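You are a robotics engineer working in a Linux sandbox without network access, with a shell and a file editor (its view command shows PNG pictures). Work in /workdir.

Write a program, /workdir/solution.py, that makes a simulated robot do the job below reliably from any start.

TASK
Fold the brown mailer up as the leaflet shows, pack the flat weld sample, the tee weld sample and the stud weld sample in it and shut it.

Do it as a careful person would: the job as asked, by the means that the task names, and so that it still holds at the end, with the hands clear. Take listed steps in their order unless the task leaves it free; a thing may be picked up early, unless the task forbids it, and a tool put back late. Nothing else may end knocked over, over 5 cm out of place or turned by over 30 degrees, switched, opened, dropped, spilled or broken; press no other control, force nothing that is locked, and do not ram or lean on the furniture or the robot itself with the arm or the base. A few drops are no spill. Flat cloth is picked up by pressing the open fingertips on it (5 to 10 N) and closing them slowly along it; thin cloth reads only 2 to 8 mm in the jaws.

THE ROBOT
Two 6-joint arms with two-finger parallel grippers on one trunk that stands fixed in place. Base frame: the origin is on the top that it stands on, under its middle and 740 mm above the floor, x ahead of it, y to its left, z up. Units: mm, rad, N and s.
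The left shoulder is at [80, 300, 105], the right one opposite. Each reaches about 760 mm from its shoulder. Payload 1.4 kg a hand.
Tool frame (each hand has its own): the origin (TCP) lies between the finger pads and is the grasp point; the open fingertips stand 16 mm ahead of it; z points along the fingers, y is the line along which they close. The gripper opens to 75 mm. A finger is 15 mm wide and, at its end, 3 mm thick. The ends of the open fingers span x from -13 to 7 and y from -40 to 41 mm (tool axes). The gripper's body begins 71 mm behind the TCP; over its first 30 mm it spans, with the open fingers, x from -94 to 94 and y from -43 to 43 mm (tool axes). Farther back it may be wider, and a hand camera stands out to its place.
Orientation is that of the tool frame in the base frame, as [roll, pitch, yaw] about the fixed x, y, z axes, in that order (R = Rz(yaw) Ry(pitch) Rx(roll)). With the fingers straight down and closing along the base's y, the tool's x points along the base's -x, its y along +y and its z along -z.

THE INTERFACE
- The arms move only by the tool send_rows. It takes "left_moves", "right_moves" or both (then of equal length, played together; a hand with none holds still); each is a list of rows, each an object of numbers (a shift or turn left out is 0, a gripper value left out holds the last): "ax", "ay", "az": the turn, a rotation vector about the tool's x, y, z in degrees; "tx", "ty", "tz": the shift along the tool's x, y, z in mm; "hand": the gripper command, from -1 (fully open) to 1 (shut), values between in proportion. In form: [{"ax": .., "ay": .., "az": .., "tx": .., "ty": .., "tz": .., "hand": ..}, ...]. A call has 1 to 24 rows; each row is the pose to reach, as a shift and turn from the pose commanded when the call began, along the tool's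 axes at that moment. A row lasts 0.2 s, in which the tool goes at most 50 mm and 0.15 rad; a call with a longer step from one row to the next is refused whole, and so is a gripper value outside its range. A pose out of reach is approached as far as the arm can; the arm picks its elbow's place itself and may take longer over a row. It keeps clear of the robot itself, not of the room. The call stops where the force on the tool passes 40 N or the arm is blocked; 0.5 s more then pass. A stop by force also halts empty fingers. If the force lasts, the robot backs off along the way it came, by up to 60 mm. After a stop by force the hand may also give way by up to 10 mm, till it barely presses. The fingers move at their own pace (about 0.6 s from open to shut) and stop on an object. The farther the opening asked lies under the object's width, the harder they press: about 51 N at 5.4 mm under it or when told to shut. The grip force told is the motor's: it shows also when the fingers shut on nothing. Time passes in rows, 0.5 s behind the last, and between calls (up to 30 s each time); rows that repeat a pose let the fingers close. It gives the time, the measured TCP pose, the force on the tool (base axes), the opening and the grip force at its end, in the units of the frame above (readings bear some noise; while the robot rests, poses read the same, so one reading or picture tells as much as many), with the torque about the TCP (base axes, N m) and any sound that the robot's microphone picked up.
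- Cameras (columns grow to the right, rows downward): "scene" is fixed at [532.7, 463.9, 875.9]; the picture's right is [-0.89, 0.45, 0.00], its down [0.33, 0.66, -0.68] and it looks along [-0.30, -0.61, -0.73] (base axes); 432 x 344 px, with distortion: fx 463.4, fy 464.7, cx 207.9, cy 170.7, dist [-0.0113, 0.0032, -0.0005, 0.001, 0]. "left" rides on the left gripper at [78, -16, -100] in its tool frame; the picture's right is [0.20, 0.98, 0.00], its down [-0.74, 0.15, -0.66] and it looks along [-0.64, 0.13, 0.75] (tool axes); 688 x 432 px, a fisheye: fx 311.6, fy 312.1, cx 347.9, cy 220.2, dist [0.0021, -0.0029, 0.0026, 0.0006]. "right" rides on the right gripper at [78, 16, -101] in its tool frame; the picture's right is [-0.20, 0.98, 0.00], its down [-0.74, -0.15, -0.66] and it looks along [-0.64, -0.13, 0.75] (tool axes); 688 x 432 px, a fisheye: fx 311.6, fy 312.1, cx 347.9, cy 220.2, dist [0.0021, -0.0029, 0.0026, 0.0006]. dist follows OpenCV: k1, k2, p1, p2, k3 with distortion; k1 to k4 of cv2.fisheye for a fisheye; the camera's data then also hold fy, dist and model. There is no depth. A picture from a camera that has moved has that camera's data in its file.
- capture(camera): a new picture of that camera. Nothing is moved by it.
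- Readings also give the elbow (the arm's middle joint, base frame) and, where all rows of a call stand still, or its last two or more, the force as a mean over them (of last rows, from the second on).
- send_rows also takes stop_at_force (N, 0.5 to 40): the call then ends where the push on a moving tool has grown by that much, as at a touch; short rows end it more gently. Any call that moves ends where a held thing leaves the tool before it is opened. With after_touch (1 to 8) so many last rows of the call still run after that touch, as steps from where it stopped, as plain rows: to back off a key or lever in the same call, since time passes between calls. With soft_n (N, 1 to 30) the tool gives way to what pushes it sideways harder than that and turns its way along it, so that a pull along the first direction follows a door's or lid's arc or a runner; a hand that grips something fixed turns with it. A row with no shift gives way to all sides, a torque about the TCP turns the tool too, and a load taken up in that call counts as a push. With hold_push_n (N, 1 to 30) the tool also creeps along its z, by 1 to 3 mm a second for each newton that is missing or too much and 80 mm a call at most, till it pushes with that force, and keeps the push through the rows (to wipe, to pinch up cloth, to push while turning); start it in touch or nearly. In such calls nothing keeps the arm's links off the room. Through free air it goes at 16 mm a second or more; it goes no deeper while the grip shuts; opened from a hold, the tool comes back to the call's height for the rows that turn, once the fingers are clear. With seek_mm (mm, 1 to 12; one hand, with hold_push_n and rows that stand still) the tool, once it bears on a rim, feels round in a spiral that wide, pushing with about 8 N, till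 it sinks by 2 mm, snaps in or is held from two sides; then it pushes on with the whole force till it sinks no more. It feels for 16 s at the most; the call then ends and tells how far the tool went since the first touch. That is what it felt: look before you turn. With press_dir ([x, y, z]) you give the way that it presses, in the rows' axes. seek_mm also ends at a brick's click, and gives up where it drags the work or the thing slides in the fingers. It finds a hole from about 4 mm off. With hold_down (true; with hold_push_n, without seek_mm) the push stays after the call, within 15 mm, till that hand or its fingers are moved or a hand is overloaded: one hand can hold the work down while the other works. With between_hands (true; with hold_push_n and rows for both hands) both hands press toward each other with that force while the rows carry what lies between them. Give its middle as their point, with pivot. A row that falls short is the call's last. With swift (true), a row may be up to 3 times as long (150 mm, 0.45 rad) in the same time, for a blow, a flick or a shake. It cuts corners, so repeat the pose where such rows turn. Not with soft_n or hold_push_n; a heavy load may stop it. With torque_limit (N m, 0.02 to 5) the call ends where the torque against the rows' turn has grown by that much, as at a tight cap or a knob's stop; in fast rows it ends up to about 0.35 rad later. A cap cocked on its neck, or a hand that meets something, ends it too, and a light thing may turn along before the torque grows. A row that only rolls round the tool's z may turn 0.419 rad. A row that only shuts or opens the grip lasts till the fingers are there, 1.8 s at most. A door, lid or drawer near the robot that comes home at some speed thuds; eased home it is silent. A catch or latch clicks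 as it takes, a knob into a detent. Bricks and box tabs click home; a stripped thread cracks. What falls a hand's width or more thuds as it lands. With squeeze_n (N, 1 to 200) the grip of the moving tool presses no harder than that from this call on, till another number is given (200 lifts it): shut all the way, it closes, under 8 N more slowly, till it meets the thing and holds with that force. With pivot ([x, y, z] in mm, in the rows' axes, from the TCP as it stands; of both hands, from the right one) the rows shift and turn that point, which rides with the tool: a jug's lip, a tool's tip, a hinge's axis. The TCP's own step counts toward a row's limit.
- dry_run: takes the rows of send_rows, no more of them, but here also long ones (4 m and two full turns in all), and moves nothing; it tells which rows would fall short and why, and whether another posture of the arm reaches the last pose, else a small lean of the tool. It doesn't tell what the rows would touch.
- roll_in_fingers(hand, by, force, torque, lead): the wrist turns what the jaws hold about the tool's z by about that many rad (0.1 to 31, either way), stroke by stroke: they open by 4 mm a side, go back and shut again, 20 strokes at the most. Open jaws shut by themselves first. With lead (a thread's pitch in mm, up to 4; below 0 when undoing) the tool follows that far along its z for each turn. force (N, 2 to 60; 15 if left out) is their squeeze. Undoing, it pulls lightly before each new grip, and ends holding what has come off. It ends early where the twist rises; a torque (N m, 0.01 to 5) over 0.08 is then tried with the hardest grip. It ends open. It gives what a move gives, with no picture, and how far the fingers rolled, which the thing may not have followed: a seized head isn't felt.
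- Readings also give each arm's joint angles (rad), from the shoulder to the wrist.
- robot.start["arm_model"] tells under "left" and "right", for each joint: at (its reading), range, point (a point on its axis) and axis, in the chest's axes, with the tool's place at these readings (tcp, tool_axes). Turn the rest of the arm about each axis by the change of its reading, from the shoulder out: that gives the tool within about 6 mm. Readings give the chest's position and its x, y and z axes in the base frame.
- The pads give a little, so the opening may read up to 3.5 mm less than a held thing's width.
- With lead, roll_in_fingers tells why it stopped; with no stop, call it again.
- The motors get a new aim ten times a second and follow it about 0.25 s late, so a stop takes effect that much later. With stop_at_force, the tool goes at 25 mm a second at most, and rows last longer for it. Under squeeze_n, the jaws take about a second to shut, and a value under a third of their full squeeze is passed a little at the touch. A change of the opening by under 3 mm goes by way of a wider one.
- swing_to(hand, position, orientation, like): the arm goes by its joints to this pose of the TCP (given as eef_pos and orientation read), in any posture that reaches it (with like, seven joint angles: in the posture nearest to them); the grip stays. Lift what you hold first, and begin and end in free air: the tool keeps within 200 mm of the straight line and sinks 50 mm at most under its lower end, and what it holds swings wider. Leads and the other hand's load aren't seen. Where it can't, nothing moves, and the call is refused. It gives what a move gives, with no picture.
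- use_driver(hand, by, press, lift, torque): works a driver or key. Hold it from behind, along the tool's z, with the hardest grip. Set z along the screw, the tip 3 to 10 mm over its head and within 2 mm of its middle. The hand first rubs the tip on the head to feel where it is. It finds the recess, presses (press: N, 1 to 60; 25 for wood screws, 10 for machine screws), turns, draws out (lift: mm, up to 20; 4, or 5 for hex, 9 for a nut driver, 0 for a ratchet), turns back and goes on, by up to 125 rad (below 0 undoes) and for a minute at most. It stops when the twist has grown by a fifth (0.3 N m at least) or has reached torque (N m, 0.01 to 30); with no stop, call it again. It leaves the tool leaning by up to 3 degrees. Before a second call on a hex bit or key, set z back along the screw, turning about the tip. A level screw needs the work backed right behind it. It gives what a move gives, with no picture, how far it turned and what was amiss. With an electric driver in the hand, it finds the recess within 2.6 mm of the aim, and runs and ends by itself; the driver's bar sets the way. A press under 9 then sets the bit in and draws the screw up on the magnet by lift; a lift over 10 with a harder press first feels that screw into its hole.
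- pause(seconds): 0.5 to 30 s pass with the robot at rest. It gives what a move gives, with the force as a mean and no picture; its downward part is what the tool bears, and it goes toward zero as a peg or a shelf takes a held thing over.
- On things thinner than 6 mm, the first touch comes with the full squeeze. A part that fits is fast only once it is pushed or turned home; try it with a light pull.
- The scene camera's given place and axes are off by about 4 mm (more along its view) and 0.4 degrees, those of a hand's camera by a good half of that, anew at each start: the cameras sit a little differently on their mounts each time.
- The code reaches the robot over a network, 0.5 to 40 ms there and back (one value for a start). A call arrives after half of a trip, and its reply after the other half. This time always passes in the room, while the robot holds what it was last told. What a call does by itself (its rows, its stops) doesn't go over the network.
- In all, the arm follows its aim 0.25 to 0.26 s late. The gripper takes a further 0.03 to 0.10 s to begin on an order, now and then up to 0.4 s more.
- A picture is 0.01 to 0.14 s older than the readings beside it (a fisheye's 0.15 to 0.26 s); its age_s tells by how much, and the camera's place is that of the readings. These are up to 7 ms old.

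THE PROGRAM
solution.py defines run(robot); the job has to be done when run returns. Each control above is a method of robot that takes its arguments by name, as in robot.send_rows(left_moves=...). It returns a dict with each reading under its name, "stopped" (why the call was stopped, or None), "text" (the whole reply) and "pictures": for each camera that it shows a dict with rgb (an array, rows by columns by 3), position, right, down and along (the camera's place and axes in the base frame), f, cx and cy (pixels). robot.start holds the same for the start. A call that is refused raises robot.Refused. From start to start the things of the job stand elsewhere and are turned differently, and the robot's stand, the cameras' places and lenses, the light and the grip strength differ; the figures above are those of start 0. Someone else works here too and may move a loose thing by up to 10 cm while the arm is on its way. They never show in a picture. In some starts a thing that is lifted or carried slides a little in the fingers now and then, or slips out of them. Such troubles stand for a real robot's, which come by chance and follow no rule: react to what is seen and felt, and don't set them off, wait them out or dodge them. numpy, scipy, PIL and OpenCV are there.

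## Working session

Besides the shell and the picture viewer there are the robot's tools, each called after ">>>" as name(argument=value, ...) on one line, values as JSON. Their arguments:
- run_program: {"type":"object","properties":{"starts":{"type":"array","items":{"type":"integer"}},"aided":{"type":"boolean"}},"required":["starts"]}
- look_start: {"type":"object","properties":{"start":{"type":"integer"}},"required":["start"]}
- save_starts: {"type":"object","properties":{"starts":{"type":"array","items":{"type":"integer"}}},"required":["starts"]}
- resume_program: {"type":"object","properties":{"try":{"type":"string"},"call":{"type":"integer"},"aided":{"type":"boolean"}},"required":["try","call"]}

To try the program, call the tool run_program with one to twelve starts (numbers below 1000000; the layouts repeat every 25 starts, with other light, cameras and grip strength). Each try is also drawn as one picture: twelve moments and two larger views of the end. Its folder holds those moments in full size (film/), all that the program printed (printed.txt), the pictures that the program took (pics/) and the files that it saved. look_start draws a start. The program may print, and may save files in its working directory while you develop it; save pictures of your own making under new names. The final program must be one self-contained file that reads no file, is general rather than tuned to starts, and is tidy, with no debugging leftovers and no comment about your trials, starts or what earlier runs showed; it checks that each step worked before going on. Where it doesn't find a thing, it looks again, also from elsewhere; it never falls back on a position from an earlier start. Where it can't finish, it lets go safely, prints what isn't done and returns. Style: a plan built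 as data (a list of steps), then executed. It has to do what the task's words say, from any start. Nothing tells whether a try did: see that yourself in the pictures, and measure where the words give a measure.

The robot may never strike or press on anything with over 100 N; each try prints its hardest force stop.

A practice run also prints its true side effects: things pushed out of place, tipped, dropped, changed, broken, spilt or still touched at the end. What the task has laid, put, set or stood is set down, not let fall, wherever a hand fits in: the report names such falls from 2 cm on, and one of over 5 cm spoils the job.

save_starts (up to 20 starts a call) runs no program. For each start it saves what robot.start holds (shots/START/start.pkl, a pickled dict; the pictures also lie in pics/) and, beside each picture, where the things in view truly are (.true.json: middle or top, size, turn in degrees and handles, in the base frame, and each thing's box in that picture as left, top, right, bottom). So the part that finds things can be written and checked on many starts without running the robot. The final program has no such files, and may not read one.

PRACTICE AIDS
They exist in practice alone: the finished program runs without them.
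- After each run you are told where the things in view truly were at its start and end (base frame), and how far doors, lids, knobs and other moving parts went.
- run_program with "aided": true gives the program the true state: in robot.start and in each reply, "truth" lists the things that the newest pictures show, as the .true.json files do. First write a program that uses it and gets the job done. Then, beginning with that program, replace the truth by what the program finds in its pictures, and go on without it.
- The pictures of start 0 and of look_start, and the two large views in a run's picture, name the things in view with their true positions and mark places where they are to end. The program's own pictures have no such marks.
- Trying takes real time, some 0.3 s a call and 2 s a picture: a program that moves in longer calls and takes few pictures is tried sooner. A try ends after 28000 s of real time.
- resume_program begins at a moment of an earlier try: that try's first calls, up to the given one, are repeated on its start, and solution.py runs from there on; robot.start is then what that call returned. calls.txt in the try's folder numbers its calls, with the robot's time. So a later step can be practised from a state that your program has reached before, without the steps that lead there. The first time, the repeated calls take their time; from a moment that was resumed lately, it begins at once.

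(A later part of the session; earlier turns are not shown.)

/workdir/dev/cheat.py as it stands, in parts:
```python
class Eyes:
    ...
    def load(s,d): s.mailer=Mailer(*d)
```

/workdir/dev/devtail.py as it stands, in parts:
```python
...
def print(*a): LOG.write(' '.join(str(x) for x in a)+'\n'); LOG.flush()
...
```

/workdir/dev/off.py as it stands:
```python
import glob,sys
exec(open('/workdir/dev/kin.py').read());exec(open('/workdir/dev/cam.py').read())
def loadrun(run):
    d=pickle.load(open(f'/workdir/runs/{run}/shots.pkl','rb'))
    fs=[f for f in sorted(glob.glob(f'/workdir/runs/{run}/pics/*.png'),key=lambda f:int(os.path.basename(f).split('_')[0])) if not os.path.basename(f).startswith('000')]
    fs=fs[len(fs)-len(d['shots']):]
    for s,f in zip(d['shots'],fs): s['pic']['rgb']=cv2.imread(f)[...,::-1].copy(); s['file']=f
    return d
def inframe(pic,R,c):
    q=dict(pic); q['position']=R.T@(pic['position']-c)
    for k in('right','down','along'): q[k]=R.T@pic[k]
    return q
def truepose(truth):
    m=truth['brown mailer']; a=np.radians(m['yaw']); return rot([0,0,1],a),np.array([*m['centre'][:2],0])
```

```bash
cd /workdir; cat src/a_geom.py src/b_box.py src/c_arm.py
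```

```text
"""Fold a roll-end mailer, pack three weld samples in it and shut it."""
import cv2
import numpy as np
from scipy.spatial.transform import Rotation

UP = np.array([0.0, 0.0, 1.0])
HANDS = ("left", "right")


class Trouble(Exception):
    """A step did not work."""


# ---------------------------------------------------------------- geometry

def sind(a):
    return np.sin(np.radians(a))


def cosd(a):
    return np.cos(np.radians(a))


def unit(v):
    v = np.asarray(v, float)
    return v / np.linalg.norm(v)


def rotation(vector):
    return cv2.Rodrigues(np.asarray(vector, float))[0]


def turn_of(matrix):
    return Rotation.from_matrix(matrix).as_rotvec()


def rigid(matrix=np.eye(3), point=(0, 0, 0)):
    out = np.eye(4)
    out[:3, :3], out[:3, 3] = matrix, point
    return out


def shift(x=0.0, y=0.0, z=0.0):
    return rigid(point=(x, y, z))


def turn(axis, degrees, about=(0, 0, 0)):
    matrix = rotation(unit(axis) * np.radians(degrees))
    return rigid(matrix, about - matrix @ about)


def pose(point, z, x):
    """The frame at a point with the given z axis and its x axis as near to x as can be."""
    z = unit(z)
    x = unit(x - z * np.dot(x, z))
    return rigid(np.column_stack([x, np.cross(z, x), z]), point)


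def planar(x, y, yaw):
    return shift(x, y) @ turn(UP, yaw)


def inverse(frame):
    return rigid(frame[:3, :3].T, -frame[:3, :3].T @ frame[:3, 3])


def apply(frame, points):
    return np.asarray(points, float) @ frame[:3, :3].T + frame[:3, 3]


def between(a, b, part):
    matrix = a[:3, :3] @ rotation(turn_of(a[:3, :3].T @ b[:3, :3]) * part)
    return rigid(matrix, a[:3, 3] + (b[:3, 3] - a[:3, 3]) * part)


def apart(a, b):
    """Distance in mm and angle in degrees between two frames."""
    return np.linalg.norm(a[:3, 3] - b[:3, 3]), np.degrees(np.linalg.norm(turn_of(a[:3, :3].T @ b[:3, :3])))


def wrap(degrees, period=360):
    return (degrees + period / 2) % period - period / 2


# ---------------------------------------------------------------- the mailer
# Mailer frame: origin under the middle of the floor panel, y toward the lid, z up.

CARD = 3.0


def mirrored(half):
    return half + [(-x, y) for x, y in reversed(half)]


def make_panels():
    """name: (parent, point on the crease, outward direction, outline), all in the flat blank."""
    ear = [(85, 110.4), (108, 109.2), (133, 95), (133, 59), (129, 54.4), (85, 54.4)]
    panels = {
        "floor": (None, (0, 0), (1, 0), mirrored([(88.2, -51.6), (88.2, 51.5)])),
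        "front": ("floor", (0, -51.6), (0, -1), mirrored(
            [(3.5, -104), (8, -107.6), (9.5, -112.8), (86, -112.8), (86, -51.6)])),
        "back": ("floor", (0, 51.5), (0, 1), mirrored([(86, 51.5), (86, 112.4)])),
        "lid": ("back", (0, 112.4), (0, 1), mirrored([(78.5, 112.4), (78.5, 212)])),
        "tuck": ("lid", (0, 212), (0, 1), mirrored(
            [(73.3, 212), (73.3, 248), (70.6, 258), (63.3, 265.3), (53.3, 268)])),
    }
    for side, sign in (("+", 1), ("-", -1)):
        for name, parent, x, y, outline in (
                ("wing", "lid", 77.1, 171, [(77.1, 115), (92, 119), (104, 127), (118, 141), (129.6, 157),
                                            (129.4, 186), (82, 205), (77.1, 205)]),
                ("back ear", "back", 85, 82, ear),
                ("front ear", "front", 85, -82, [(x, -y) for x, y in ear]),
                ("outer", "floor", 88.2, 0, [(88.2, -52.6), (149.3, -52.6), (149.3, 52.6), (88.2, 52.6)]),
                ("top", "outer" + side, 149.3, 0, [(149.3, -50), (156.2, -50), (156.2, 50), (149.3, 50)]),
                ("inner", "top" + side, 156.2, 0, [(156.2, -49.5), (215.5, -46.5), (215.5, -9), (218.5, -8),
                                                   (218.5, 8), (215.5, 9), (215.5, 46.5), (156.2, 49.5)])):
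            panels[name + side] = (parent, (sign * x, y), (sign, 0), [(sign * a, b) for a, b in outline])
    return panels


PANELS = make_panels()
HINGES = [name for name in PANELS if name != "floor"]
# Crease frames: x away from the crease along the flat panel, y along the crease, z out of the inner face.
CREASE = {name: pose((*point, CARD / 2), UP, np.array([*out, 0.0])) for name, (_, point, out, _) in PANELS.items()}


def fold(degrees):
    """A fold about a crease, in that crease's frame."""
    return turn((0, -1, 0), degrees)


class Mailer:
    """Where the mailer lies and how far each crease is folded."""

    def __init__(self, place=(0, 0, 0), angles=None):
        self.place = np.array(place, float)
        self.angles = dict.fromkeys(HINGES, 0.0) | (angles or {})

    def but(self, angles):
        return Mailer(self.place, self.angles | angles)

    def frame(self):
        return planar(*self.place)

    def panel(self, name):
        """Takes points of the flat blank to where this panel now has them."""
        if name == "floor":
            return self.frame()
        return self.flap(name) @ inverse(CREASE[name])

    def crease(self, name):
        """The crease's frame, fixed to the parent panel."""
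        return self.panel(PANELS[name][0]) @ CREASE[name]

    def flap(self, name):
        """The crease's frame, fixed to the panel itself."""
        return self.crease(name) @ fold(self.angles[name])


# ---------------------------------------------------------------- the arms
# All hand poses are those of the point between the fingertips, with the tool's axes.

JOINTS = [0, 1, 3, 4, 5, 6]
FINGERTIP = shift(1.5, 0, 16)
HALF_TURN = turn(UP, 180)
STIFFNESS = np.array([300, 450, 450, 11, 12, 11.0])  # N m / rad, of the joints' servos
FLEX = np.array([0, 0.6, -2.3, 12.2, 3.9, 0]) / 1000  # rad / N m, unseen by the motors
POLE = np.array([(0, 0, 20, 50), (0, 0, 60, 40)] + [(0, 0, z, 20) for z in range(100, 600, 30)], float)


def hand_spheres(width, side):
    """The hand as spheres (x, y, z, radius) in the tool frame."""
    spheres = [(-80, 0, -102, 15), (10, 4 * side, -118, 8), (35, 8 * side, -113, 8), (58, 12 * side, -108, 8),
               (81, 16 * side, -103, 16)]
    spheres += [(-44, 0, z, 31) for z in (-110, -140, -172)] + [(x, 0, -76, 18) for x in (-5, -42, -78)]
    for sign in (-1, 1):
        spheres += [(x, sign * max(32, width / 2 + 20), -74, 17) for x in (-5, -42, -78)]
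        spheres += [(x, sign * (width / 2 + r - 2), z, r) for x, z, r in (
            (4, 13, 3), (-2, 13, 3), (3, 5, 4), (-7, 5, 4), (2, -7, 6), (-15, -7, 6), (0, -24, 9), (-26, -24, 9),
            (-3, -45, 13), (-28, -45, 13), (-50, -50, 11))]
    return np.array(spheres, float)


def clearance(a, b):
    return (np.linalg.norm(a[:, None, :3] - b[None, :, :3], axis=2) - a[:, None, 3] - b[None, :, 3]).min()


class Arm:
    """One arm's kinematics, with the joint offsets that the pictures have shown."""

    def __init__(self, start, name):
        model, chest = start["arm_model"][name], np.array(start["chest position"])
        self.name, self.side = name, 1 if name == "right" else -1
        self.home = np.array(model["at"])[JOINTS]
        self.range = np.array(model["range"])[JOINTS]
        self.points = np.array(model["point"])[JOINTS] + chest
        self.axes = np.array([unit(axis) for axis in np.array(model["axis"])[JOINTS]])
        u, _, v = np.linalg.svd(np.array(model["tool_axes"]).T)
        self.tool = rigid(u @ v, np.array(model["tcp"]) + chest)
        self.offsets = np.zeros(6)
        self.trim = np.zeros(6)
        self.joints = self.home
        self.read(start)
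        self.commanded, self.goal = self.tcp, self.tip()

    def read(self, reply):
        name = self.name
        self.tcp = rigid(Rotation.from_euler("xyz", reply[name + "_orientation"]).as_matrix(),
                         reply[name + "_eef_pos"])
        self.joints = self.solve(self.tcp, np.array(reply[name + "_joint angles"])[JOINTS])[0]
        self.width = reply[name + "_width"]
        self.force = np.array(reply[name + "_contact_force"])

    def chain(self, q):
        """The tool frame, and each joint's point and axis."""
        matrix, offset, points, axes = np.eye(3), np.zeros(3), [], []
        for point, axis, angle in zip(self.points, self.axes, q - self.home):
            points.append(matrix @ point + offset)
            axes.append(matrix @ axis)
            matrix = matrix @ rotation(axis * angle)
            offset = points[-1] - matrix @ point
        return rigid(matrix, offset) @ self.tool, np.array(points), np.array(axes)

    def solve(self, tcp, q):
        """Joint angles near q for a tool frame, and what is left of the error."""
        for _ in range(80):
            now, points, axes = self.chain(q)
            error = np.r_[tcp[:3, 3] - now[:3, 3], 200 * turn_of(tcp[:3, :3] @ now[:3, :3].T)]
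            if np.abs(error).max() < 0.03:
                break
            jacobian = np.vstack([np.cross(axes, now[:3, 3] - points).T, 200 * axes.T])
            step = jacobian.T @ np.linalg.solve(jacobian @ jacobian.T + 25 * np.eye(6), error)
            q = np.clip(q + step * min(1, 0.4 / np.abs(step).max()), self.range[:, 0] - 0.4, self.range[:, 1] + 0.4)
        return q, np.linalg.norm(error)

    def sag(self, q):
        """How far the links' weight bends the joints beyond their readings."""
        tcp, points, axes = self.chain(q)
        masses = ((1.3, points[1:3].mean(0), 2), (1.0, points[2:4].mean(0), 3), (0.45, points[3:5].mean(0), 4),
                  (0.4, points[5], 5), (0.8, apply(tcp, (-35, 0, -80)), 6))
        torque = np.zeros(6)
        for mass, middle, n in masses:
            torque[:n] -= 9.81e-3 * mass * np.cross(axes[:n], middle - points[:n])[:, 2]
        return FLEX * torque

    def tip(self, q=None):
        """Where the fingertips truly are at these readings."""
        q = self.joints if q is None else q
        return self.chain(q + self.offsets + self.sag(q))[0] @ FINGERTIP

    def readings_for(self, tip, near=None):
        """The readings at which the fingertips are at a pose, and the room left to the joints' ends."""
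        tcp = tip @ inverse(FINGERTIP)
        if near is None:
            near = self.home.copy()
            away = tcp[:3, 3] - 200 * tcp[:3, 2] - self.points[0]
            near[0] = np.arctan2(away[1], away[0])
        q, error = self.solve(tcp, near)
        q = q - self.offsets - self.sag(q)
        return q, min(q - self.range[:, 0]).clip(max=min(self.range[:, 1] - q)) if error < 1 else -error

    def lean_for(self, q, point, force):
        """How far the command has to lead the joints for the hand to push with a force at a point."""
        _, points, axes = self.chain(q)
        return np.cross(axes, point - points) @ force / 1000 / STIFFNESS

    def spheres(self, q=None, width=None):
        """The whole arm as spheres."""
        tcp, points, axes = self.chain((self.joints if q is None else q) + self.offsets)
        hand = hand_spheres(self.width if width is None else width, self.side)
        motor = axes[4] * np.sign((points[4] - points[5]) @ axes[4])
        wrist = points[4] - motor * ((points[4] - points[5]) @ motor)
        links = [(*(wrist + 55 * motor), 34), (*(wrist + 82 * motor), 34), (*points[3], 46),
                 (*((points[3] + wrist + 50 * motor) / 2), 36), (*points[2], 48)]
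        for part in (0.2, 0.4, 0.6, 0.8):
            links += [(*(points[2] + (points[3] - points[2]) * part), 38),
                      (*(points[1] + (points[2] - points[1]) * part), 36)]
        links += [(*points[1], 48), (*points[0][:2], 40, 45)]
        return np.vstack([np.c_[apply(tcp, hand[:, :3]), hand[:, 3]], links])
```

```bash
cd /workdir; cat src/d_rig.py src/g_job.py; cat dev/devtail.py dev/cheat.py dev/mk2 dev/log dev/last dev/mont
```

```text
# ---------------------------------------------------------------- moving

ROW_MM, ROW_DEGREES = 42, 7.5
GIVE = 0.12  # mm / N, of the links and pads
NO_PUSH = np.zeros(3)


class Rig:
    """Moves the fingertips to poses in the base frame."""

    def __init__(self, robot):
        self.robot = robot
        self.arms = {hand: Arm(robot.start, hand) for hand in HANDS}
        self.push = dict.fromkeys(HANDS, NO_PUSH)
        self.sounds = []

    def take(self, reply):
        for arm in self.arms.values():
            arm.read(reply)
        self.sounds += [str(value) for key, value in reply.items() if "sound" in key or "heard" in key]
        return reply

    def send(self, hand, frames, width=None, **options):
        """Plays tool frames, one a row. Gives why that ended early, or None."""
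        arm = self.arms[hand]
        rows = []
        for before, frame in zip([arm.commanded] + frames, frames):
            mm, degrees = apart(before, frame)
            n = int(max(mm / 48, degrees / 8.3)) + 1
            rows += [between(before, frame, (i + 1) / n) for i in range(n)]
        for first in range(0, len(rows), 24):
            moves = []
            for frame in rows[first:first + 24]:
                step = inverse(arm.commanded) @ frame
                values = np.r_[step[:3, 3], np.degrees(turn_of(step[:3, :3]))]
                moves.append(dict(zip(("tx", "ty", "tz", "ax", "ay", "az"), values.tolist())))
                if width is not None:
                    moves[-1]["hand"] = float(1 - np.clip(width, 0, 75) / 37.5)
            reply = self.take(self.robot.send_rows(**{hand + "_moves": moves}, **options))
            arm.commanded = frame
            stop = reply["stopped"] or next((str(value) for key, value in reply.items() if "reach" in key), None)
            if stop:
                arm.commanded, arm.goal, arm.trim, self.push[hand] = arm.tcp, arm.tip(), np.zeros(6), NO_PUSH
                return stop
        return None

    def command(self, hand, tip, push=NO_PUSH, near=None):
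        """The joint command for the fingertips to be at a pose and push with a force."""
        arm = self.arms[hand]
        q, room = arm.readings_for(shift(*(GIVE * push)) @ tip, arm.joints if near is None else near)
        if room < -0.1:
            raise Trouble("a pose is out of the %s arm's reach" % hand)
        q = q + arm.trim + arm.lean_for(q, tip[:3, 3], push)
        return np.clip(q, arm.range[:, 0] + 0.012, arm.range[:, 1] - 0.012)

    def move(self, hand, tips, width=None, push=NO_PUSH, mm=30, degrees=6, rest=0, **options):
        """Goes in straight lines through poses; the push is reached at the first of them."""
        arm = self.arms[hand]
        frames, q, push = [], arm.joints, np.asarray(push, float)
        for tip in tips:
            distance, angle = apart(arm.goal, tip)
            n = int(max(distance / mm, angle / degrees, np.linalg.norm(push - self.push[hand]) / 7)) + 1
            for part in np.arange(1, n + 1) / n:
                q = self.command(hand, between(arm.goal, tip, part), self.push[hand] * (1 - part) + push * part, q)
                frames.append(arm.chain(q)[0])
            arm.goal, self.push[hand] = tip, push
        return self.send(hand, frames + frames[-1:] * rest, width, **options)

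    def grip(self, hand, width, squeeze=200):
        """Works the jaws where the hand stands. Gives the opening."""
        arm = self.arms[hand]
        self.send(hand, [arm.commanded] * 2, width, squeeze_n=squeeze)
        return arm.width

    def settle(self, hand, mm=1.5):
        """Leads the command until the soft joints have the fingertips at their goal."""
        arm = self.arms[hand]
        for _ in range(3):
            distance, angle = apart(arm.tip(), arm.goal)
            if distance < mm and angle < mm:
                break
            error = arm.readings_for(arm.goal, arm.joints)[0] - arm.joints
            arm.trim = np.clip(arm.trim + 0.75 * error, -0.08, 0.08)
            self.move(hand, [arm.goal], push=self.push[hand], rest=1)

    def rise(self, hand, height):
        """Straight up till the fingertips have that height, as far as the wrist allows."""
        arm = self.arms[hand]
        for z in np.arange(height, arm.goal[2, 3], -15):
            tip = shift(z=z - arm.goal[2, 3]) @ arm.goal
            if arm.readings_for(tip, arm.joints)[1] > -0.08:
                return self.move(hand, [tip])

    def travel(self, hand, tip, width=None, over=110):
        """Goes by the joints to a pose, with the fingertips kept above a height on the way."""
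        arm = self.arms[hand]
        self.rise(hand, over)
        arm.trim, self.push[hand] = np.zeros(6), NO_PUSH
        above = shift(z=max(0, over - tip[2, 3])) @ tip
        first = arm.solve(arm.commanded, arm.joints)[0]
        last = arm.readings_for(above, arm.readings_for(tip)[0])[0]
        last = np.clip(last, arm.range[:, 0] + 0.02, arm.range[:, 1] - 0.02)
        line = [first + (last - first) * part for part in np.linspace(0, 1, 21)]
        tips = [arm.tip(q) for q in line]
        steps = np.array([apart(a, b) for a, b in zip(tips, tips[1:])]).max(0) * 20
        n = int(max(steps[0] / ROW_MM, steps[1] / ROW_DEGREES)) + 1
        floor = min(over, tips[0][2, 3], tips[-1][2, 3])
        frames = []
        for part in np.arange(1, n + 1) / n:
            q = first + (last - first) * part
            lack = floor - arm.tip(q)[2, 3]
            if lack > 0:
                q = arm.readings_for(shift(z=lack) @ arm.tip(q), q)[0]
            frames.append(arm.chain(np.clip(q, arm.range[:, 0] + 0.02, arm.range[:, 1] - 0.02))[0])
        arm.goal = tips[-1]
        stop = self.send(hand, frames, width, squeeze_n=200)
        if stop:
            raise Trouble("the %s hand was stopped on its way: %s" % (hand, stop))
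        return self.move(hand, [tip], rest=1)

    def park(self, hand):
        """Takes a hand out of the other's way."""
        side = -self.arms[hand].side
        self.travel(hand, pose((300, 340 * side, 140), (0.2, 0, -1), np.array([-1.0, 0, 0])), over=130)

    def wait(self, seconds):
        self.take(self.robot.pause(seconds=seconds))

    def room(self, hand, tips, width=20):
        """How well an arm can take these poses in turn: the least of its joints' and the pole's margins."""
        arm, q, least = self.arms[hand], None, np.inf
        for tip in tips:
            q, room = arm.readings_for(tip, q)
            least = min(least, 100 * room, clearance(arm.spheres(q, width), POLE))
        return least

    def way_round(self, hand, tips):
        """Which of the hand's two ways round suits these poses better."""
        return max((np.eye(4), HALF_TURN), key=lambda flip: self.room(hand, [tip @ flip for tip in tips]))


# ---------------------------------------------------------------- folding

KEPT = 0.6  # the part of a held fold that a crease keeps
ALONG = np.array([0.0, 1.0, 0.0])


def astride(crease, at, tilt, width, inside):
    """The inner fingertip on the parent panel by a crease, the jaws spanning the flap, tilted over it."""
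    return crease @ shift(-inside, at, CARD / 2) @ fold(tilt) @ pose((width / 2, 0, 0), -UP, ALONG)


def clasp(crease, at, angle, radius):
    """The jaws about a flap, pointing at its crease."""
    return crease @ shift(0, at, 0) @ fold(angle) @ pose((radius, 0, 0), (-1, 0, 0), ALONG)


class Job:
    def __init__(self, robot):
        self.rig = Rig(robot)
        self.eyes = Eyes(self.rig)

    @property
    def mailer(self):
        return self.eyes.mailer

    def only(self, hand):
        """Makes sure that the other hand is out of the way."""
        other = HANDS[hand == "left"]
        if abs(self.rig.arms[other].goal[1, 3]) < 290:
            self.rig.park(other)

    def slide(self, hand, goal, point):
        """Drags the blank to a place with two fingertips pressed on one of its flat parts."""
        rig = self.rig
        self.only(hand)
        for _ in range(5):
            here = self.mailer.place
            error = np.r_[np.subtract(goal, here)[:2], wrap(goal[2] - here[2])]
            if np.hypot(*error[:2]) < 10 and abs(error[2]) < 3:
                return
            ways = [pose((*point, CARD), -UP, np.array([cosd(a), sind(a), 0])) for a in range(0, 360, 45)]
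            way = max(ways, key=lambda w: rig.room(hand, [planar(*(here + error * t)) @ w for t in (0, 0.5, 1)], 60))
            rig.travel(hand, shift(z=70) @ planar(*here) @ way, 60, over=90)
            self.eyes.look(hand)
            here = self.mailer.place
            error = np.r_[np.subtract(goal, here)[:2], wrap(goal[2] - here[2])]
            tips = [planar(*(here + error * t)) @ way for t in np.linspace(0, 1, 6)]
            rig.move(hand, [shift(z=8) @ tips[0]], rest=1)
            rig.move(hand, tips[:1], push=-9 * UP, mm=5, rest=1)
            drag = np.r_[unit(tips[-1][:2, 3] - tips[0][:2, 3]) * 2, -9]
            rig.move(hand, tips, push=drag, mm=15, degrees=3, rest=2)
            self.eyes.carried(hand, tips[0])
            rig.move(hand, [rig.arms[hand].tip()], push=NO_PUSH)
            rig.rise(hand, 70)
            self.eyes.look(hand)
        raise Trouble("the blank can't be slid into place")

    def raise_flap(self, hand, names, at, length, wanted):
        """Prises a flat flap up with one hand and creases it, so that it stands by itself."""
        rig, name = self.rig, names[0]
        self.only(hand)
        crease = self.mailer.crease(name)
        flip = rig.way_round(hand, [astride(crease, at, -3, 75, 10), clasp(crease, at, 148, 12)])
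        for attempt in range(9):
            angle = sum(self.mailer.angles[n] for n in names)
            if attempt and angle > wanted:
                return
            inside = min(11, 70.5 - length * cosd(angle))
            hover = shift(z=max(55, 25 + length * sind(angle))) @ astride(crease, at, -3, 75, inside) @ flip
            if attempt == 0:
                rig.travel(hand, hover, 75, over=90)
                self.eyes.look(hand)
                crease = self.mailer.crease(name)
            width = self.pinch(hand, lambda tilt, w: astride(crease, at, tilt, w, inside) @ flip, angle, length, inside)
            if width < 25:
                self.overfold(hand, lambda a, r: clasp(crease, at, a, r) @ flip, names)
            rig.rise(hand, 80)
            rig.move(hand, [shift(z=80) @ astride(crease, at, 0, 75, inside) @ flip], 75, rest=1, squeeze_n=200)
            self.eyes.look(hand)
            crease = self.mailer.crease(name)
        raise Trouble("the %s doesn't stay up" % name)

    def pinch(self, hand, at, angle, length, inside):
        """One stroke with the inner finger pinning the card and the outer one lifting the flap's edge."""
        rig, down = self.rig, -20 * UP
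        opening = min(75, length * cosd(angle) + inside + (4.5 if angle < 10 else 10))
        rig.move(hand, [shift(z=9) @ at(-3, opening)], opening, rest=1)
        rig.settle(hand)
        rig.move(hand, [at(-3, opening)], push=down, mm=4, rest=1)
        steep = angle > 24
        width = rig.grip(hand, 0 if angle > 10 else length - 8, 14 if angle < 3 or steep else 9)
        top = 22 if steep else min(40, 16 + 2.5 * angle)
        for tilt in np.linspace(-3, top, 4)[1:] if angle > 10 else [top]:
            if width < 25 or rig.move(hand, [at(tilt, width)], push=down, degrees=3):
                break
            width = rig.arms[hand].width
        if width < 25:
            return width
        rig.wait(7)
        rig.move(hand, [at(tilt, 75)], 75, push=down, rest=1, squeeze_n=200)
        rig.move(hand, [shift(z=15) @ at(tilt, 75)])
        return 75

    def overfold(self, hand, at, names):
        """With the flap between the jaws: folds it far over and holds it till the crease has set."""
        rig, radius = self.rig, 12 + 6 * len(names)
        rig.move(hand, [at(108, radius)], 0, rest=2)
        rig.grip(hand, 0, 40)
        rig.move(hand, [at(a, radius) for a in (120, 135, 150)], degrees=4, rest=1)
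        rig.settle(hand, 2.5)
        rig.wait(15)
        rig.move(hand, [at(a, radius) for a in (135, 120, 105, 92)], degrees=4)
        rig.grip(hand, 40)
        for name in names:
            self.eyes.expect(name, KEPT * 148 / len(names))


# ================= DEV =================
import pickle, os
np.set_printoptions(suppress=True, precision=1, linewidth=200)
LOG=open('log.txt','w')
def print(*a): LOG.write(' '.join(str(x) for x in a)+'\n'); LOG.flush()
NAMES={'front wall':'front','back wall':'back','lid':'lid','tuck flap':'tuck'}
for _s,_n in(('+','right'),('-','left')): NAMES.update({f'{_n} lid wing':'wing'+_s,f'{_n} back ear':'back ear'+_s,f'{_n} front ear':'front ear'+_s,f'{_n} outer wall':'outer'+_s,f'{_n} wall top':'top'+_s,f'{_n} inner wall':'inner'+_s})
CAL={3:dict(right=[0.37,-0.35,1.4,-0.36,0.23,0.03],left=[-1.03,1.58,-1.44,4.2,3.87,0.97])}
class Dev: truth=Mailer(); things={}; seen=set(); shots=[]; marks=[]; calls=0; clock=0; shown={}; V=1; tilt=0; z=2
def note_truth(r):
    if 'truth' not in r: return
    Dev.seen=set()
    for t in r['truth']:
        n=t['name'].replace('brown mailer ',''); Dev.things[n]=t
        if n in NAMES: Dev.truth.angles[NAMES[n]]=t['now']; Dev.seen.add(NAMES[n])
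        if n=='brown mailer': Dev.truth.place=np.array([*t['centre'][:2],t['yaw']],float); Dev.tilt=t['tilt']; Dev.z=t['centre'][2]; Dev.seen.add('floor')
def changes():
    out=[]; p=Dev.truth.place; o=Dev.shown.get('p')
    if o is None or np.hypot(*(p-o)[:2])>1.5 or abs(p[2]-o[2])>1.5: Dev.shown['p']=p.copy(); out.append('M%d,%d,%d'%tuple(p))
    if Dev.tilt>1 or Dev.z>3: out.append(f't{Dev.tilt}z{Dev.z:.0f}')
    for n,a in Dev.truth.angles.items():
        if abs(a-Dev.shown.get(n,0))>1.9: Dev.shown[n]=a; out.append(f"{n.replace('front ear','fe').replace('back ear','be')}={a:.0f}")
    return ' '.join(out)
def I(v): return ','.join('%d'%round(x) for x in v)
_take=Rig.take
def take(s,r):
    Dev.calls+=1; Dev.clock=r['clock']; note_truth(r); n=len(s.sounds); _take(s,r)
    odd=[(k,v) for k,v in r.items() if not k.startswith(('left_','right_','chest','clock','text','stopped','truth','pictures','stops so')) and 'allow a turn' not in k]
    if odd: print('  ',odd)
    return r
Rig.take=take
_send=Rig.send
def send(s,hand,frames,width=None,**o):
    a=s.arms[hand]; g=a.goal; stop=_send(s,hand,frames,width,**o); M=inverse(Dev.truth.frame()); c=changes()
    gap=clearance(s.arms['left'].spheres(),s.arms['right'].spheres())
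    if Dev.V>1 or c or stop or gap<10: print(Dev.calls,hand[0],I(apply(M,g[:3,3])),'e',I(M[:3,:3]@(a.tip()[:3,3]-g[:3,3])),'F',I(M[:3,:3]@a.force),'w%.1f'%a.width,c,'GAP%d'%gap if gap<10 else '',('STOP '+stop[:90]) if stop else '')
    return stop
Rig.send=send
_wait=Rig.wait
def wait(s,t): _wait(s,t); c=changes(); c and print(Dev.calls,'wait',c)
Rig.wait=wait
def mark(job,label):
    rig=job.rig; print('==',Dev.calls,label,'t=%.0f'%Dev.clock)
    Dev.marks.append(dict(calls=Dev.calls,clock=Dev.clock,label=label,arms={h:dict(a.__dict__) for h,a in rig.arms.items()},push=dict(rig.push),eyes=job.eyes.dump(),job={k:v for k,v in job.__dict__.items() if k not in('rig','eyes')},truth=(Dev.truth.place.copy(),dict(Dev.truth.angles)),things=dict(Dev.things)))
    Dev.marks[-1]=pickle.loads(pickle.dumps(Dev.marks[-1])); pickle.dump(Dev.marks,open('marks.pkl','wb'))
def begin(robot,start,run=None):
    import glob
    if 'arm_model' not in robot.start or run:
        st=pickle.load(open(f'/workdir/shots/{start%25}/start.pkl','rb'))
        robot.start.setdefault('arm_model',st['arm_model'])
    note_truth(robot.start); job=Job(robot)
    if run:
        m=[m for m in pickle.load(open(glob.glob(f'/workdir/runs/{run}_*/marks.pkl')[0],'rb')) if abs(m['clock']-robot.start['clock'])<.3][-1]
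        for h,a in job.rig.arms.items(): a.__dict__.update(m['arms'][h])
        job.rig.push=m['push']; job.eyes.load(m['eyes']); job.__dict__.update(m['job']); Dev.calls=m['calls']; Dev.truth=Mailer(*m['truth']); Dev.things=m['things']; note_truth(robot.start); Dev.clock=m['clock']; changes()
    elif getattr(job.eyes,'cheat',0):
        for h,a in job.rig.arms.items(): a.offsets=np.radians(CAL[start][h]); a.goal=a.tip()
    return job
def do(job,steps):
    try:
        for s in steps: getattr(job,s[0])(*s[1:]); mark(job,s[:3])
    except Trouble as e: print('TROUBLE',e); mark(job,'trouble')
def shot(rig,cam,r):
    Dev.calls+=1; note_truth(r)
    Dev.shots.append(dict(call=Dev.calls,cam=cam,pic={k:v for k,v in r['pictures'][cam].items() if k!='rgb'},q={h:a.joints.copy() for h,a in rig.arms.items()},w={h:a.width for h,a in rig.arms.items()},truth=(Dev.truth.place.copy(),dict(Dev.truth.angles)),seen=set(Dev.seen),things=dict(Dev.things)))
    pickle.dump(Dev.shots,open('shots.pkl','wb'))
class Eyes:
    cheat=1
    def __init__(s,rig): s.rig=rig; s.mailer=Mailer(Dev.truth.place,dict(Dev.truth.angles))
    def look(s,cam):
        r=s.rig.robot.capture(camera=cam); shot(s.rig,cam,r)
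        if r.get('fake'): Dev.truth=Mailer(s.mailer.place,dict(s.mailer.angles)); return
        s.mailer.place=Dev.truth.place.copy(); s.mailer.angles.update({n:Dev.truth.angles[n] for n in Dev.seen if n!='floor'}); c=changes(); c and print(Dev.calls,'look',c)
    def expect(s,name,a,sd=10): s.mailer.angles[name]=a
    def carried(s,hand,tip0):
        F=s.rig.arms[hand].tip()@inverse(tip0)@s.mailer.frame(); s.mailer.place=np.array([F[0,3],F[1,3],np.degrees(np.arctan2(F[1,0],F[0,0]))])
    def dump(s): return (s.mailer.place,s.mailer.angles)
    def load(s,d): s.mailer=Mailer(*d)
#!/bin/bash
# mk2 [cheat] < experiment : solution.py = src + dev tail + experiment
cd /workdir; cat src/[a-y]_*.py dev/devtail.py $([ -n "$1" ] && echo dev/cheat.py) - > solution.py; python3 -m py_compile solution.py
#!/bin/bash
d=$(ls -d /workdir/runs/* | tail -1); cat $d/log.txt | sed 's/  */ /g' | cut -c1-200 | tail -${1:-150}; tail -8 $d/printed.txt; echo $d
#!/bin/bash
# last [cols scale]: log of the newest run + montage of its pictures
d=$(ls -d /workdir/runs/* | tail -1); cat $d/log.txt | sed 's/  */ /g; s/\[ /[/g; s/\. / /g; s/\.\]/]/g' | cut -c1-220; tail -5 $d/printed.txt; cd $d/pics; f=$(ls *.png | sort -n | grep -v ^000); [ -n "$f" ] && /workdir/dev/mont ${1:-3} ${2:-0.7} $f; echo $d
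#!/usr/bin/env python3
# mont cols scale files... -> /tmp/m.png
import sys,cv2,numpy as np,os
c=int(sys.argv[1]); s=float(sys.argv[2]); ims=[]
for f in sys.argv[3:]:
    im=cv2.imread(f); im=cv2.resize(im,None,fx=s,fy=s,interpolation=cv2.INTER_AREA if s<1 else cv2.INTER_CUBIC)
    cv2.putText(im,os.path.basename(f)[:-4],(3,14),0,0.5,(0,255,255),1); ims.append(im)
H=max(i.shape[0] for i in ims); W=max(i.shape[1] for i in ims); r=-(-len(ims)//c)
out=np.zeros((H*r,W*c,3),np.uint8)
for k,i in enumerate(ims): out[k//c*H:k//c*H+i.shape[0],k%c*W:k%c*W+i.shape[1]]=i
cv2.imwrite('/tmp/m.png',out)
```

```bash
cd /workdir; dev/log 80; cat solution.py | tail -12; ls runs/023*; cat dev/cam.py dev/fit1.py dev/fit0.py dev/kfit.py
```

```text
1 r 0,70,90 e -5,0,-3 F 7,-1,1 w60.0 M223,-50,75 
2 r 0,70,73 e -1,2,0 F -1,0,3 w60.0 
4 r 0,70,11 e -3,2,2 F 0,0,3 w60.0 
5 r 0,70,3 e 0,2,0 F 2,0,12 w60.0 
6 r 9,34,3 e -3,6,0 F -5,8,10 w59.6 M297,-33,86 
7 r 6,40,3 e 0,1,1 F 3,1,2 w59.9 
8 r 6,40,70 e 3,1,-3 F 1,-1,-4 w60.0 
10 r 6,40,90 e 4,1,-3 F 1,-1,-2 w60.0 
11 r 0,70,90 e 1,0,0 F 7,-4,2 w60.0 
12 r 0,70,73 e 0,2,1 F 3,-2,2 w60.0 
14 r 0,70,11 e -1,2,1 F 1,0,2 w60.0 
15 r 0,70,3 e 2,1,0 F 4,-1,14 w59.8 
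16 r 9,50,3 e -8,8,0 F -7,8,10 w59.5 M313,-31,89 
17 r 1,57,3 e -1,1,1 F -6,4,0 w60.0 
18 r 1,57,70 e 5,-2,-2 F 0,-1,-2 w60.0 
20 r 1,57,90 e 4,0,-1 F 0,-2,-2 w60.0 
21 r 0,70,90 e 0,1,0 F 7,-5,2 w60.0 
22 r 0,70,73 e 0,2,2 F 0,-1,2 w60.0 
24 r 0,70,11 e 1,2,3 F 0,0,2 w60.0 
25 r 0,70,3 e 3,1,0 F 4,-3,9 w60.0 
26 r 7,57,3 e -8,6,0 F -7,8,10 w59.5 M320,-29,90 
27 r 0,63,3 e 0,1,1 F 4,-2,5 w60.0 
28 r 0,63,70 e 4,-1,-4 F 0,-1,-3 w60.0 
30 r 0,63,90 e 5,-1,-4 F -1,0,-2 w60.0 
31 r 0,70,90 e -1,1,-1 F 6,-3,1 w60.0 
32 r 0,70,73 e 0,1,2 F 4,-1,2 w60.0 
34 r 0,70,11 e -1,0,0 F 0,1,2 w60.0 
35 r 0,70,3 e 0,0,-1 F 3,0,15 w60.0 
36 r 5,61,3 e -7,3,0 F -8,6,8 w59.6 M324,-27,90 
37 r -2,64,3 e 1,-2,2 F -4,2,0 w60.0 
38 r -2,64,70 e 3,-4,-5 F 1,-1,-2 w60.0 
40 r -2,64,90 e 4,-2,-4 F 0,-2,-2 w60.0 
41 r 0,70,90 e -1,0,-1 F -1,1,-3 w60.0 
42 r 0,70,73 e -3,1,-1 F 6,-3,0 w60.0 
44 r 0,70,11 e -1,0,-1 F 0,2,3 w60.0 
45 r 0,70,3 e 1,0,-1 F 3,-1,13 w59.9 
46 r 5,61,3 e -8,4,0 F -5,5,9 w59.6 
47 r -2,66,3 e -1,0,1 F -5,2,1 w60.0 
48 r -2,66,70 e 4,-2,-3 F 0,-1,-2 w60.0 
TROUBLE the blank can't be slid into place
== 49 trouble t=55
/workdir/runs/023_start3
    def look(s,cam):
        r=s.rig.robot.capture(camera=cam); shot(s.rig,cam,r)
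        if r.get('fake'): Dev.truth=Mailer(s.mailer.place,dict(s.mailer.angles)); return
        s.mailer.place=Dev.truth.place.copy(); s.mailer.angles.update({n:Dev.truth.angles[n] for n in Dev.seen if n!='floor'}); c=changes(); c and print(Dev.calls,'look',c)
    def expect(s,name,a,sd=10): s.mailer.angles[name]=a
    def carried(s,hand,tip0):
        F=s.rig.arms[hand].tip()@inverse(tip0)@s.mailer.frame(); s.mailer.place=np.array([F[0,3],F[1,3],np.degrees(np.arctan2(F[1,0],F[0,0]))])
    def dump(s): return (s.mailer.place,s.mailer.angles)
    def load(s,d): s.mailer=Mailer(*d)
def run(robot):
    job=begin(robot,3); Dev.V=2
    do(job,[('slide','right',(330,0,108),(0,70)),('raise_flap','left',['tuck'],-25,56,80)])
calls.txt
film
film.png
log.txt
marks.pkl
pics
printed.txt
shots.pkl
solution.py
def project(pic,P):
    P=np.asarray(P,float); d=P-np.asarray(pic['position']); x=d@np.asarray(pic['right']); y=d@np.asarray(pic['down']); z=d@np.asarray(pic['along'])
    k=pic['dist']
    if pic['model']=='fisheye':
        r=np.hypot(x,y)+1e-9; t=np.arctan2(r,z); t2=t*t
        s=t*(1+t2*(k[0]+t2*(k[1]+t2*(k[2]+t2*k[3]))))/r; u,v=x*s,y*s
    else:
        z=np.maximum(z,1); x,y=x/z,y/z; r2=np.minimum(x*x+y*y,2); s=1+r2*(k[0]+r2*(k[1]+r2*k[4]))
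        u=x*s+2*k[2]*x*y+k[3]*(r2+2*x*x); v=y*s+k[2]*(r2+2*y*y)+2*k[3]*x*y
    return np.stack([pic['f']*u+pic['cx'],pic['fy']*v+pic['cy']],-1)
def rays(pic,uv):
    uv=np.asarray(uv,float); u=(uv[...,0]-pic['cx'])/pic['f']; v=(uv[...,1]-pic['cy'])/pic['fy']; k=pic['dist']
    if pic['model']=='fisheye':
        r=np.hypot(u,v)+1e-9; t=r
        for _ in range(5): t2=t*t; t=r/(1+t2*(k[0]+t2*(k[1]+t2*(k[2]+t2*k[3]))))
        x,y,z=np.sin(t)*u/r,np.sin(t)*v/r,np.cos(t)
    else:
        x,y=u,v
        for _ in range(5):
            r2=x*x+y*y; s=1+r2*(k[0]+r2*(k[1]+r2*k[4]))
            x,y=(u-2*k[2]*x*y-k[3]*(r2+2*x*x))/s,(v-k[2]*(r2+2*y*y)-2*k[3]*x*y)/s
        z=np.ones_like(x)
    d=x[...,None]*np.asarray(pic['right'])+y[...,None]*np.asarray(pic['down'])+z[...,None]*np.asarray(pic['along'])
    return d/np.linalg.norm(d,axis=-1,keepdims=True)
def on_plane(pic,uv,z=0):
    d=rays(pic,uv); p=np.asarray(pic['position']); return p+d*((z-p[2])/d[...,2])[...,None]
def loadpic(path):
    p=json.load(open(path+'.json')); p['rgb']=cv2.imread(path+'.png')[...,::-1].copy()
    for k in('position','right','down','along'): p[k]=np.array(p[k])
    return p
def topview(pic,x0,x1,y0,y1,s,z=0):
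    X,Y=np.meshgrid(np.arange(x0,x1,s),np.arange(y1,y0,-s)); uv=project(pic,np.stack([X,Y,X*0+z],-1)).astype(np.float32)
    return cv2.remap(pic['rgb'],uv[...,0],uv[...,1],cv2.INTER_LINEAR)
__name__='x'; exec(open('/workdir/dev/fit0.py').read())
HALF=[[(12,-112.8),(86,-112.8)],[(87,-110.4),(108,-109.2),(133,-95),(133,-59)],[(137,-53.1),(150,-53.1)],[(152,-49.5),(215.5,-46.5),(215.5,-11)],[(215.5,11),(215.5,46.5),(152,49.5)],[(150,53.1),(137,53.1)],[(133,59),(133,95),(108,109.2)],[(104,127),(118,141),(129.6,157),(129.4,186),(82,205.2)],[(73,216),(73,248)],[(53,268),(0,268)]]
OUT=[(a,b) for l in HALF for a,b in zip(l,l[1:])]; OUT+=[((-b[0],b[1]),(-a[0],a[1])) for a,b in OUT]
def measure(p,w):
    g=p['rgb'].astype(np.float32).sum(2); L=np.log(g+10); res=[]
    for kind,segs in(('c',CRE),('o',OUT)):
        P,N=samples(segs,5)
        if kind=='o': P[((p['position']-P)*N).sum(1)>0,2]=0
        t=np.arange(-w-7,w+7.01,0.25); T=np.cross(N,[0,0,1]); prof=0; lo=1e9
        for o in(-2,-1,0,1,2):
            uv=project(p,P[:,None]+N[:,None]*t[None,:,None]+T[:,None]*o); v=map_coordinates(L,[uv[...,1],uv[...,0]],order=1,cval=0); prof=prof+v/5; lo=np.minimum(lo,v[:,[0,10,-10,-1]].min(1))
        if kind=='c': sm=gaussian_filter(prof,(0,6)); r=(sm[:,:-40]+sm[:,40:])/2-sm[:,20:-20]; tt=t[20:-20]; th=0.025
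        else: sm=gaussian_filter(prof,(0,2)); r=sm[:,28:-20]-sm[:,20:-28]; tt=t[24:-24]; th=0.05
        k=r.argmax(1); ok=(lo>np.log(190))&(r.max(1)>th)&(k>0)&(k<r.shape[1]-1)
        res.append((P[ok],N[ok],project(p,P+N*tt[k][:,None])[ok],np.full(ok.sum(),kind=='o')))
    return [np.concatenate(x) for x in zip(*res)]
def resid(p,m):
    P,N,uv,_=m; a=project(p,P); t=project(p,P+np.cross(N,[0,0,1]))-a; t/=np.linalg.norm(t,axis=1,keepdims=True)
    return (uv-a)[:,0]*t[:,1]-(uv-a)[:,1]*t[:,0]
def refine2(p):
    for w in(6,4,3,2.5):
        m=measure(p,w); s=least_squares(lambda x:np.r_[resid(moved(p,x),m),x[:3]*10,x[3:]*.05],np.zeros(6),loss='cauchy',f_scale=w/5); p=moved(p,s.x)
    return p,m,s.fun[:-6]
exec(open('/workdir/dev/off.py').read())
from scipy.optimize import least_squares
from scipy.ndimage import map_coordinates, gaussian_filter
def moved(p,x):
    q=dict(p); R=Rot.from_rotvec(x[:3]).as_matrix(); q['position']=p['position']+x[3:6]
    for k in('right','down','along'): q[k]=R@p[k]
    return q
CRE=[((-84,-51.6),(84,-51.6)),((-84,51.6),(84,51.6)),((-76,112.4),(76,112.4)),((-70,212),(70,212))]
for s in(-1,1): CRE+=[((s*88.2,-48),(s*88.2,48)),((s*149.3,-46),(s*149.3,46)),((s*85,-58),(s*85,-106)),((s*85,58),(s*85,106)),((s*77.1,118),(s*77.1,205))]
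def samples(segs,step=6):
    P=[];N=[]
    for a,b in segs:
        a=np.array(a,float);b=np.array(b,float); L=np.linalg.norm(b-a); n=max(1,int(L/step)); d=(b-a)/L
        for i in range(n): P.append([*(a+(b-a)*(i+.5)/n),3]); N.append([d[1],-d[0],0])
    return np.array(P),np.array(N)
def coarse(p):
    g=topview(p,-280,280,-180,300,1.0,3).astype(np.float32).sum(2); ok=cv2.erode((g>200).astype(np.uint8),np.ones((9,9)))
    L=np.log(g+10); r=np.clip(gaussian_filter(L,6)-gaussian_filter(L,1.8),-0.04,0.04)*ok
    P,N=samples(CRE,3); best=(-1e9,)
    for a in np.radians(np.arange(-6,6.1,1)):
        for sc in(0.9,0.94,0.97,1,1.03,1.06,1.1):
            Q=sc*P[:,:2]@rot([0,0,1],a)[:2,:2].T; T=np.zeros((380,460),np.float32); T[(250-Q[:,1]).round().astype(int).clip(0,379),(Q[:,0]+230).round().astype(int)]=1
            m=cv2.matchTemplate(r.astype(np.float32),T,cv2.TM_CCORR); _,v,_,l=cv2.minMaxLoc(m)
            if v>best[0]: best=(v,Q+[l[0]-50,50-l[1]])
    uv=project(p,np.c_[best[1],P[:,2]]); w=(uv[:,0]>0)&(uv[:,0]<688)&(uv[:,1]>0)&(uv[:,1]<432)
    return moved(p,least_squares(lambda x:np.r_[(project(moved(p,x),P[w])-uv[w]).ravel(),x[:3]*300,x[3:]*1.5],np.zeros(6)).x)
def refine(p,W=(8,6,4,3)):
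    P,N=samples(CRE); g=p['rgb'].astype(np.float32).sum(2); L=np.log(g+10)
    for w in W:
        t=np.arange(-w-8,w+8.01,0.5); T=np.cross(N,[0,0,1]); prof=0; lo=1e9
        for o in(-2,0,2):
            uv=project(p,P[:,None]+N[:,None]*t[None,:,None]+T[:,None]*o); v=map_coordinates(L,[uv[...,1],uv[...,0]],order=1,cval=0); prof=prof+v/3; lo=np.minimum(lo,v.min(1))
        sm=gaussian_filter(prof,(0,3)); r=np.minimum(sm[:,:-28],sm[:,28:])-sm[:,14:-14]; k=r.argmax(1); ok=(lo>np.log(190))&(r.max(1)>0.02)&(k>0)&(k<r.shape[1]-1)
        uv=project(p,P+N*t[14:-14][k][:,None])[ok]
        f=lambda x:((on_plane(moved(p,x),uv,3)-P[ok])*N[ok]).sum(1)
        s=least_squares(lambda x:np.r_[f(x),x[:3]*10,x[3:]*.05],np.zeros(6),loss='cauchy',f_scale=w/5); p=moved(p,s.x)
    return p,ok.sum(),np.median(np.abs(s.fun[:-6]))
if __name__=='__main__':
  out={}
  for run in('006_start3','006_start13'):
    d=loadrun(run); R,c=truepose({t['name']:t for t in d['start']['truth']})
    for i,s in enumerate(d['shots']):
        p0=inframe(s['pic'],R,c); p,n,e=refine(coarse(p0)); B=lambda p:np.column_stack([p['right'],p['down'],p['along']])
        out[run,i]=(p,n,e); 
        if i%4==1: print(run,i,n,round(e,2),p['position']-p0['position'],np.degrees(rvec(B(p)@B(p0).T)))
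  pickle.dump(out,open('/tmp/fits.pkl','wb'))
  acc=[];ws=[]
  for (run,i),(p,n,e) in out.items():
    if n<70 or e>0.5: continue
    im=topview(p,-230,230,-125,280,0.4,3).astype(np.float32); g=im.sum(2)
    X,Y=np.meshgrid(np.arange(-230,230,.4),np.arange(280,-125,-.4)); v=p['position']-np.stack([X,Y,X*0],-1); D=np.linalg.norm(v,axis=2)
    ok=cv2.erode((im[...,0]-im[...,2]>25).astype(np.uint8)|(cv2.morphologyEx((im[...,0]-im[...,2]>25).astype(np.uint8),cv2.MORPH_CLOSE,np.ones((15,15)))),np.ones((5,5)))
    w=ok*(v[...,2]/D**2*150)**6; im/=np.median(g[(ok>0)&(abs(X)<88)&(abs(Y)<50)])/400 if ((ok>0)&(abs(X)<88)&(abs(Y)<50)).any() else 1
    acc=im*w[...,None]+(acc if len(acc) else 0); ws=w+(ws if len(ws) else 0)
  m=(acc/(ws[...,None]+1e-12)); m=np.clip((m-60)*1.6,0,255).astype(np.uint8); np.save('/tmp/mosaic.npy',m)
  m=m.copy()
  for x in range(-220,230,20):
    for y in range(-120,280,20): cv2.circle(m,(int((x+230)/.4),int((280-y)/.4)),1 if x%100 or y%100 else 3,(0,0,255),-1)
  cv2.imwrite('/tmp/m.png',m[...,::-1])
exec(open('/workdir/dev/fit1.py').read())
F=pickle.load(open('/tmp/fits2.pkl','rb')); B=lambda p:np.column_stack([p['right'],p['down'],p['along']])
def grav(k,q):
    p,R,P,A=k.fk(q,True); ms=[(1.3,(P[1]+P[2])/2,2),(1.0,(P[2]+P[3])/2,3),(0.45,(P[3]+P[4])/2,4),(0.4,P[5],5),(0.8,p+R@[-35,0,-80],6)]
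    return np.array([sum(A[j]@np.cross(c-P[j],[0,0,-9.81*m]) for m,c,n in ms if j<n)/1000 for j in range(6)])
D=[]
for run in('006_start3','006_start13'):
    d=loadrun(run); R,c=truepose({t['name']:t for t in d['start']['truth']})
    for h in('right','left'):
        k=Kin(d['start'],h); prev=k.at; L=[]
        for i,s in enumerate(d['shots']):
            if s['cam']!=h: continue
            q=np.array(s['last'][h+'_joint angles'])[J]; dq=q-prev; prev=q
            p,m,r=refine2(F[run,i][0])
            if np.median(abs(r))>0.5: continue
            Jm=np.array([(resid(moved(p,x*1e-4),m)-r)/1e-4 for x in np.eye(6)]).T; w=1/(1+(r/0.7)**2); H=Jm.T@(Jm*w[:,None])
            p0=s['pic']; e=np.r_[rvec(R@B(p)@B(p0).T),R@p['position']+c-p0['position']]
            pp,RR,P,A=k.fk(q,True); Jq=np.vstack([A.T,np.cross(A,p0['position']-P).T])
            Rm=np.kron(np.eye(2),RR); Cc=np.c_[[0,0,0,1,0,0],[0,0,0,0,1,0],np.r_[0,0,1,np.cross([0,0,1],p0['position']-c)]]
            L.append(dict(e=e,Jq=Jq,Rm=Rm,Cc=Cc,g=grav(k,q),s=np.sign(dq),H=H,tip=pp+RR@[7,0,16]-p0['position'],q=q,i=i,fkerr=pp-s['last'][h+'_eef_pos']))
        D.append((run,h,L))
pickle.dump(D,open('/tmp/D.pkl','wb'))
```

View /workdir/start0/pics/000_scene.png

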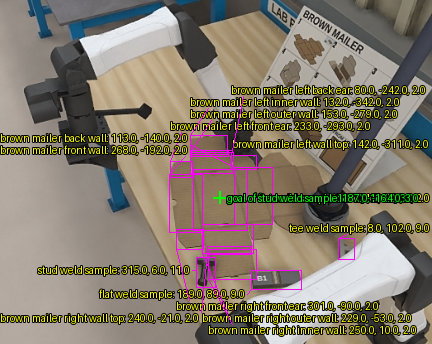

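```bash
cd /workdir; python3 - <<'E'
import json,glob,cv2,numpy as np,pickle
ims=[]
for s in range(25):
    for cam in ('left','right'):
        f=glob.glob(f'shots/{s}/pics/*{cam}.png')
        if not f: continue
        t=json.load(open(f[0].replace('.png','.true.json')))
        t=t if isinstance(t,list) else t['things']
        im=cv2.imread(f[0])
        for x in t:
            if x['name'].endswith('weld sample') and 'goal' not in x['name']:
                b=[v for k,v in x.items() if 'box' in k][0]
                if b[0]>5 and b[1]>5 and b[2]<680 and b[3]<425: ims.append(((b[2]-b[0])*(b[3]-b[1]),x['name'],s,cam,b,im))
print(x)
out=[]
for n in('flat','tee','stud'):
    L=sorted([i for i in ims if i[1].startswith(n)],key=lambda i:-i[0])[:5]; row=[]
    for _,_,s,cam,b,im in L:
        cx,cy=(b[0]+b[2])/2,(b[1]+b[3])/2; r=max(b[2]-b[0],b[3]-b[1])*0.65
        M=np.array([[110/r,0,110-cx*110/r],[0,110/r,110-cy*110/r]]); row.append(cv2.warpAffine(im,M,(220,220),flags=cv2.INTER_CUBIC))
    row+=[np.zeros((220,220,3),np.uint8)]*(5-len(row)); out.append(np.hstack(row))
cv2.imwrite('/tmp/m.png',np.vstack(out))
E
head -c 1500 runs/023_start3/printed.txt; tail -3 runs/023_start3/calls.txt | cut -c1-200; stat -c '%y %n' runs/023_start3/* runs/023_start3/pics/* | sort | sed -n '1p;$p'
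```

```text
47 53.8 s send_rows
48 55.0 s send_rows
49 55.0 s capture
1970-01-01 00:00:00.000000000 +0000 runs/023_start3/calls.txt
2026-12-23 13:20:21.111325530 +0000 runs/023_start3/filmTraceback (most recent call last):
  File "<stdin>", line 12, in <module>
IndexError: list index out of range
```

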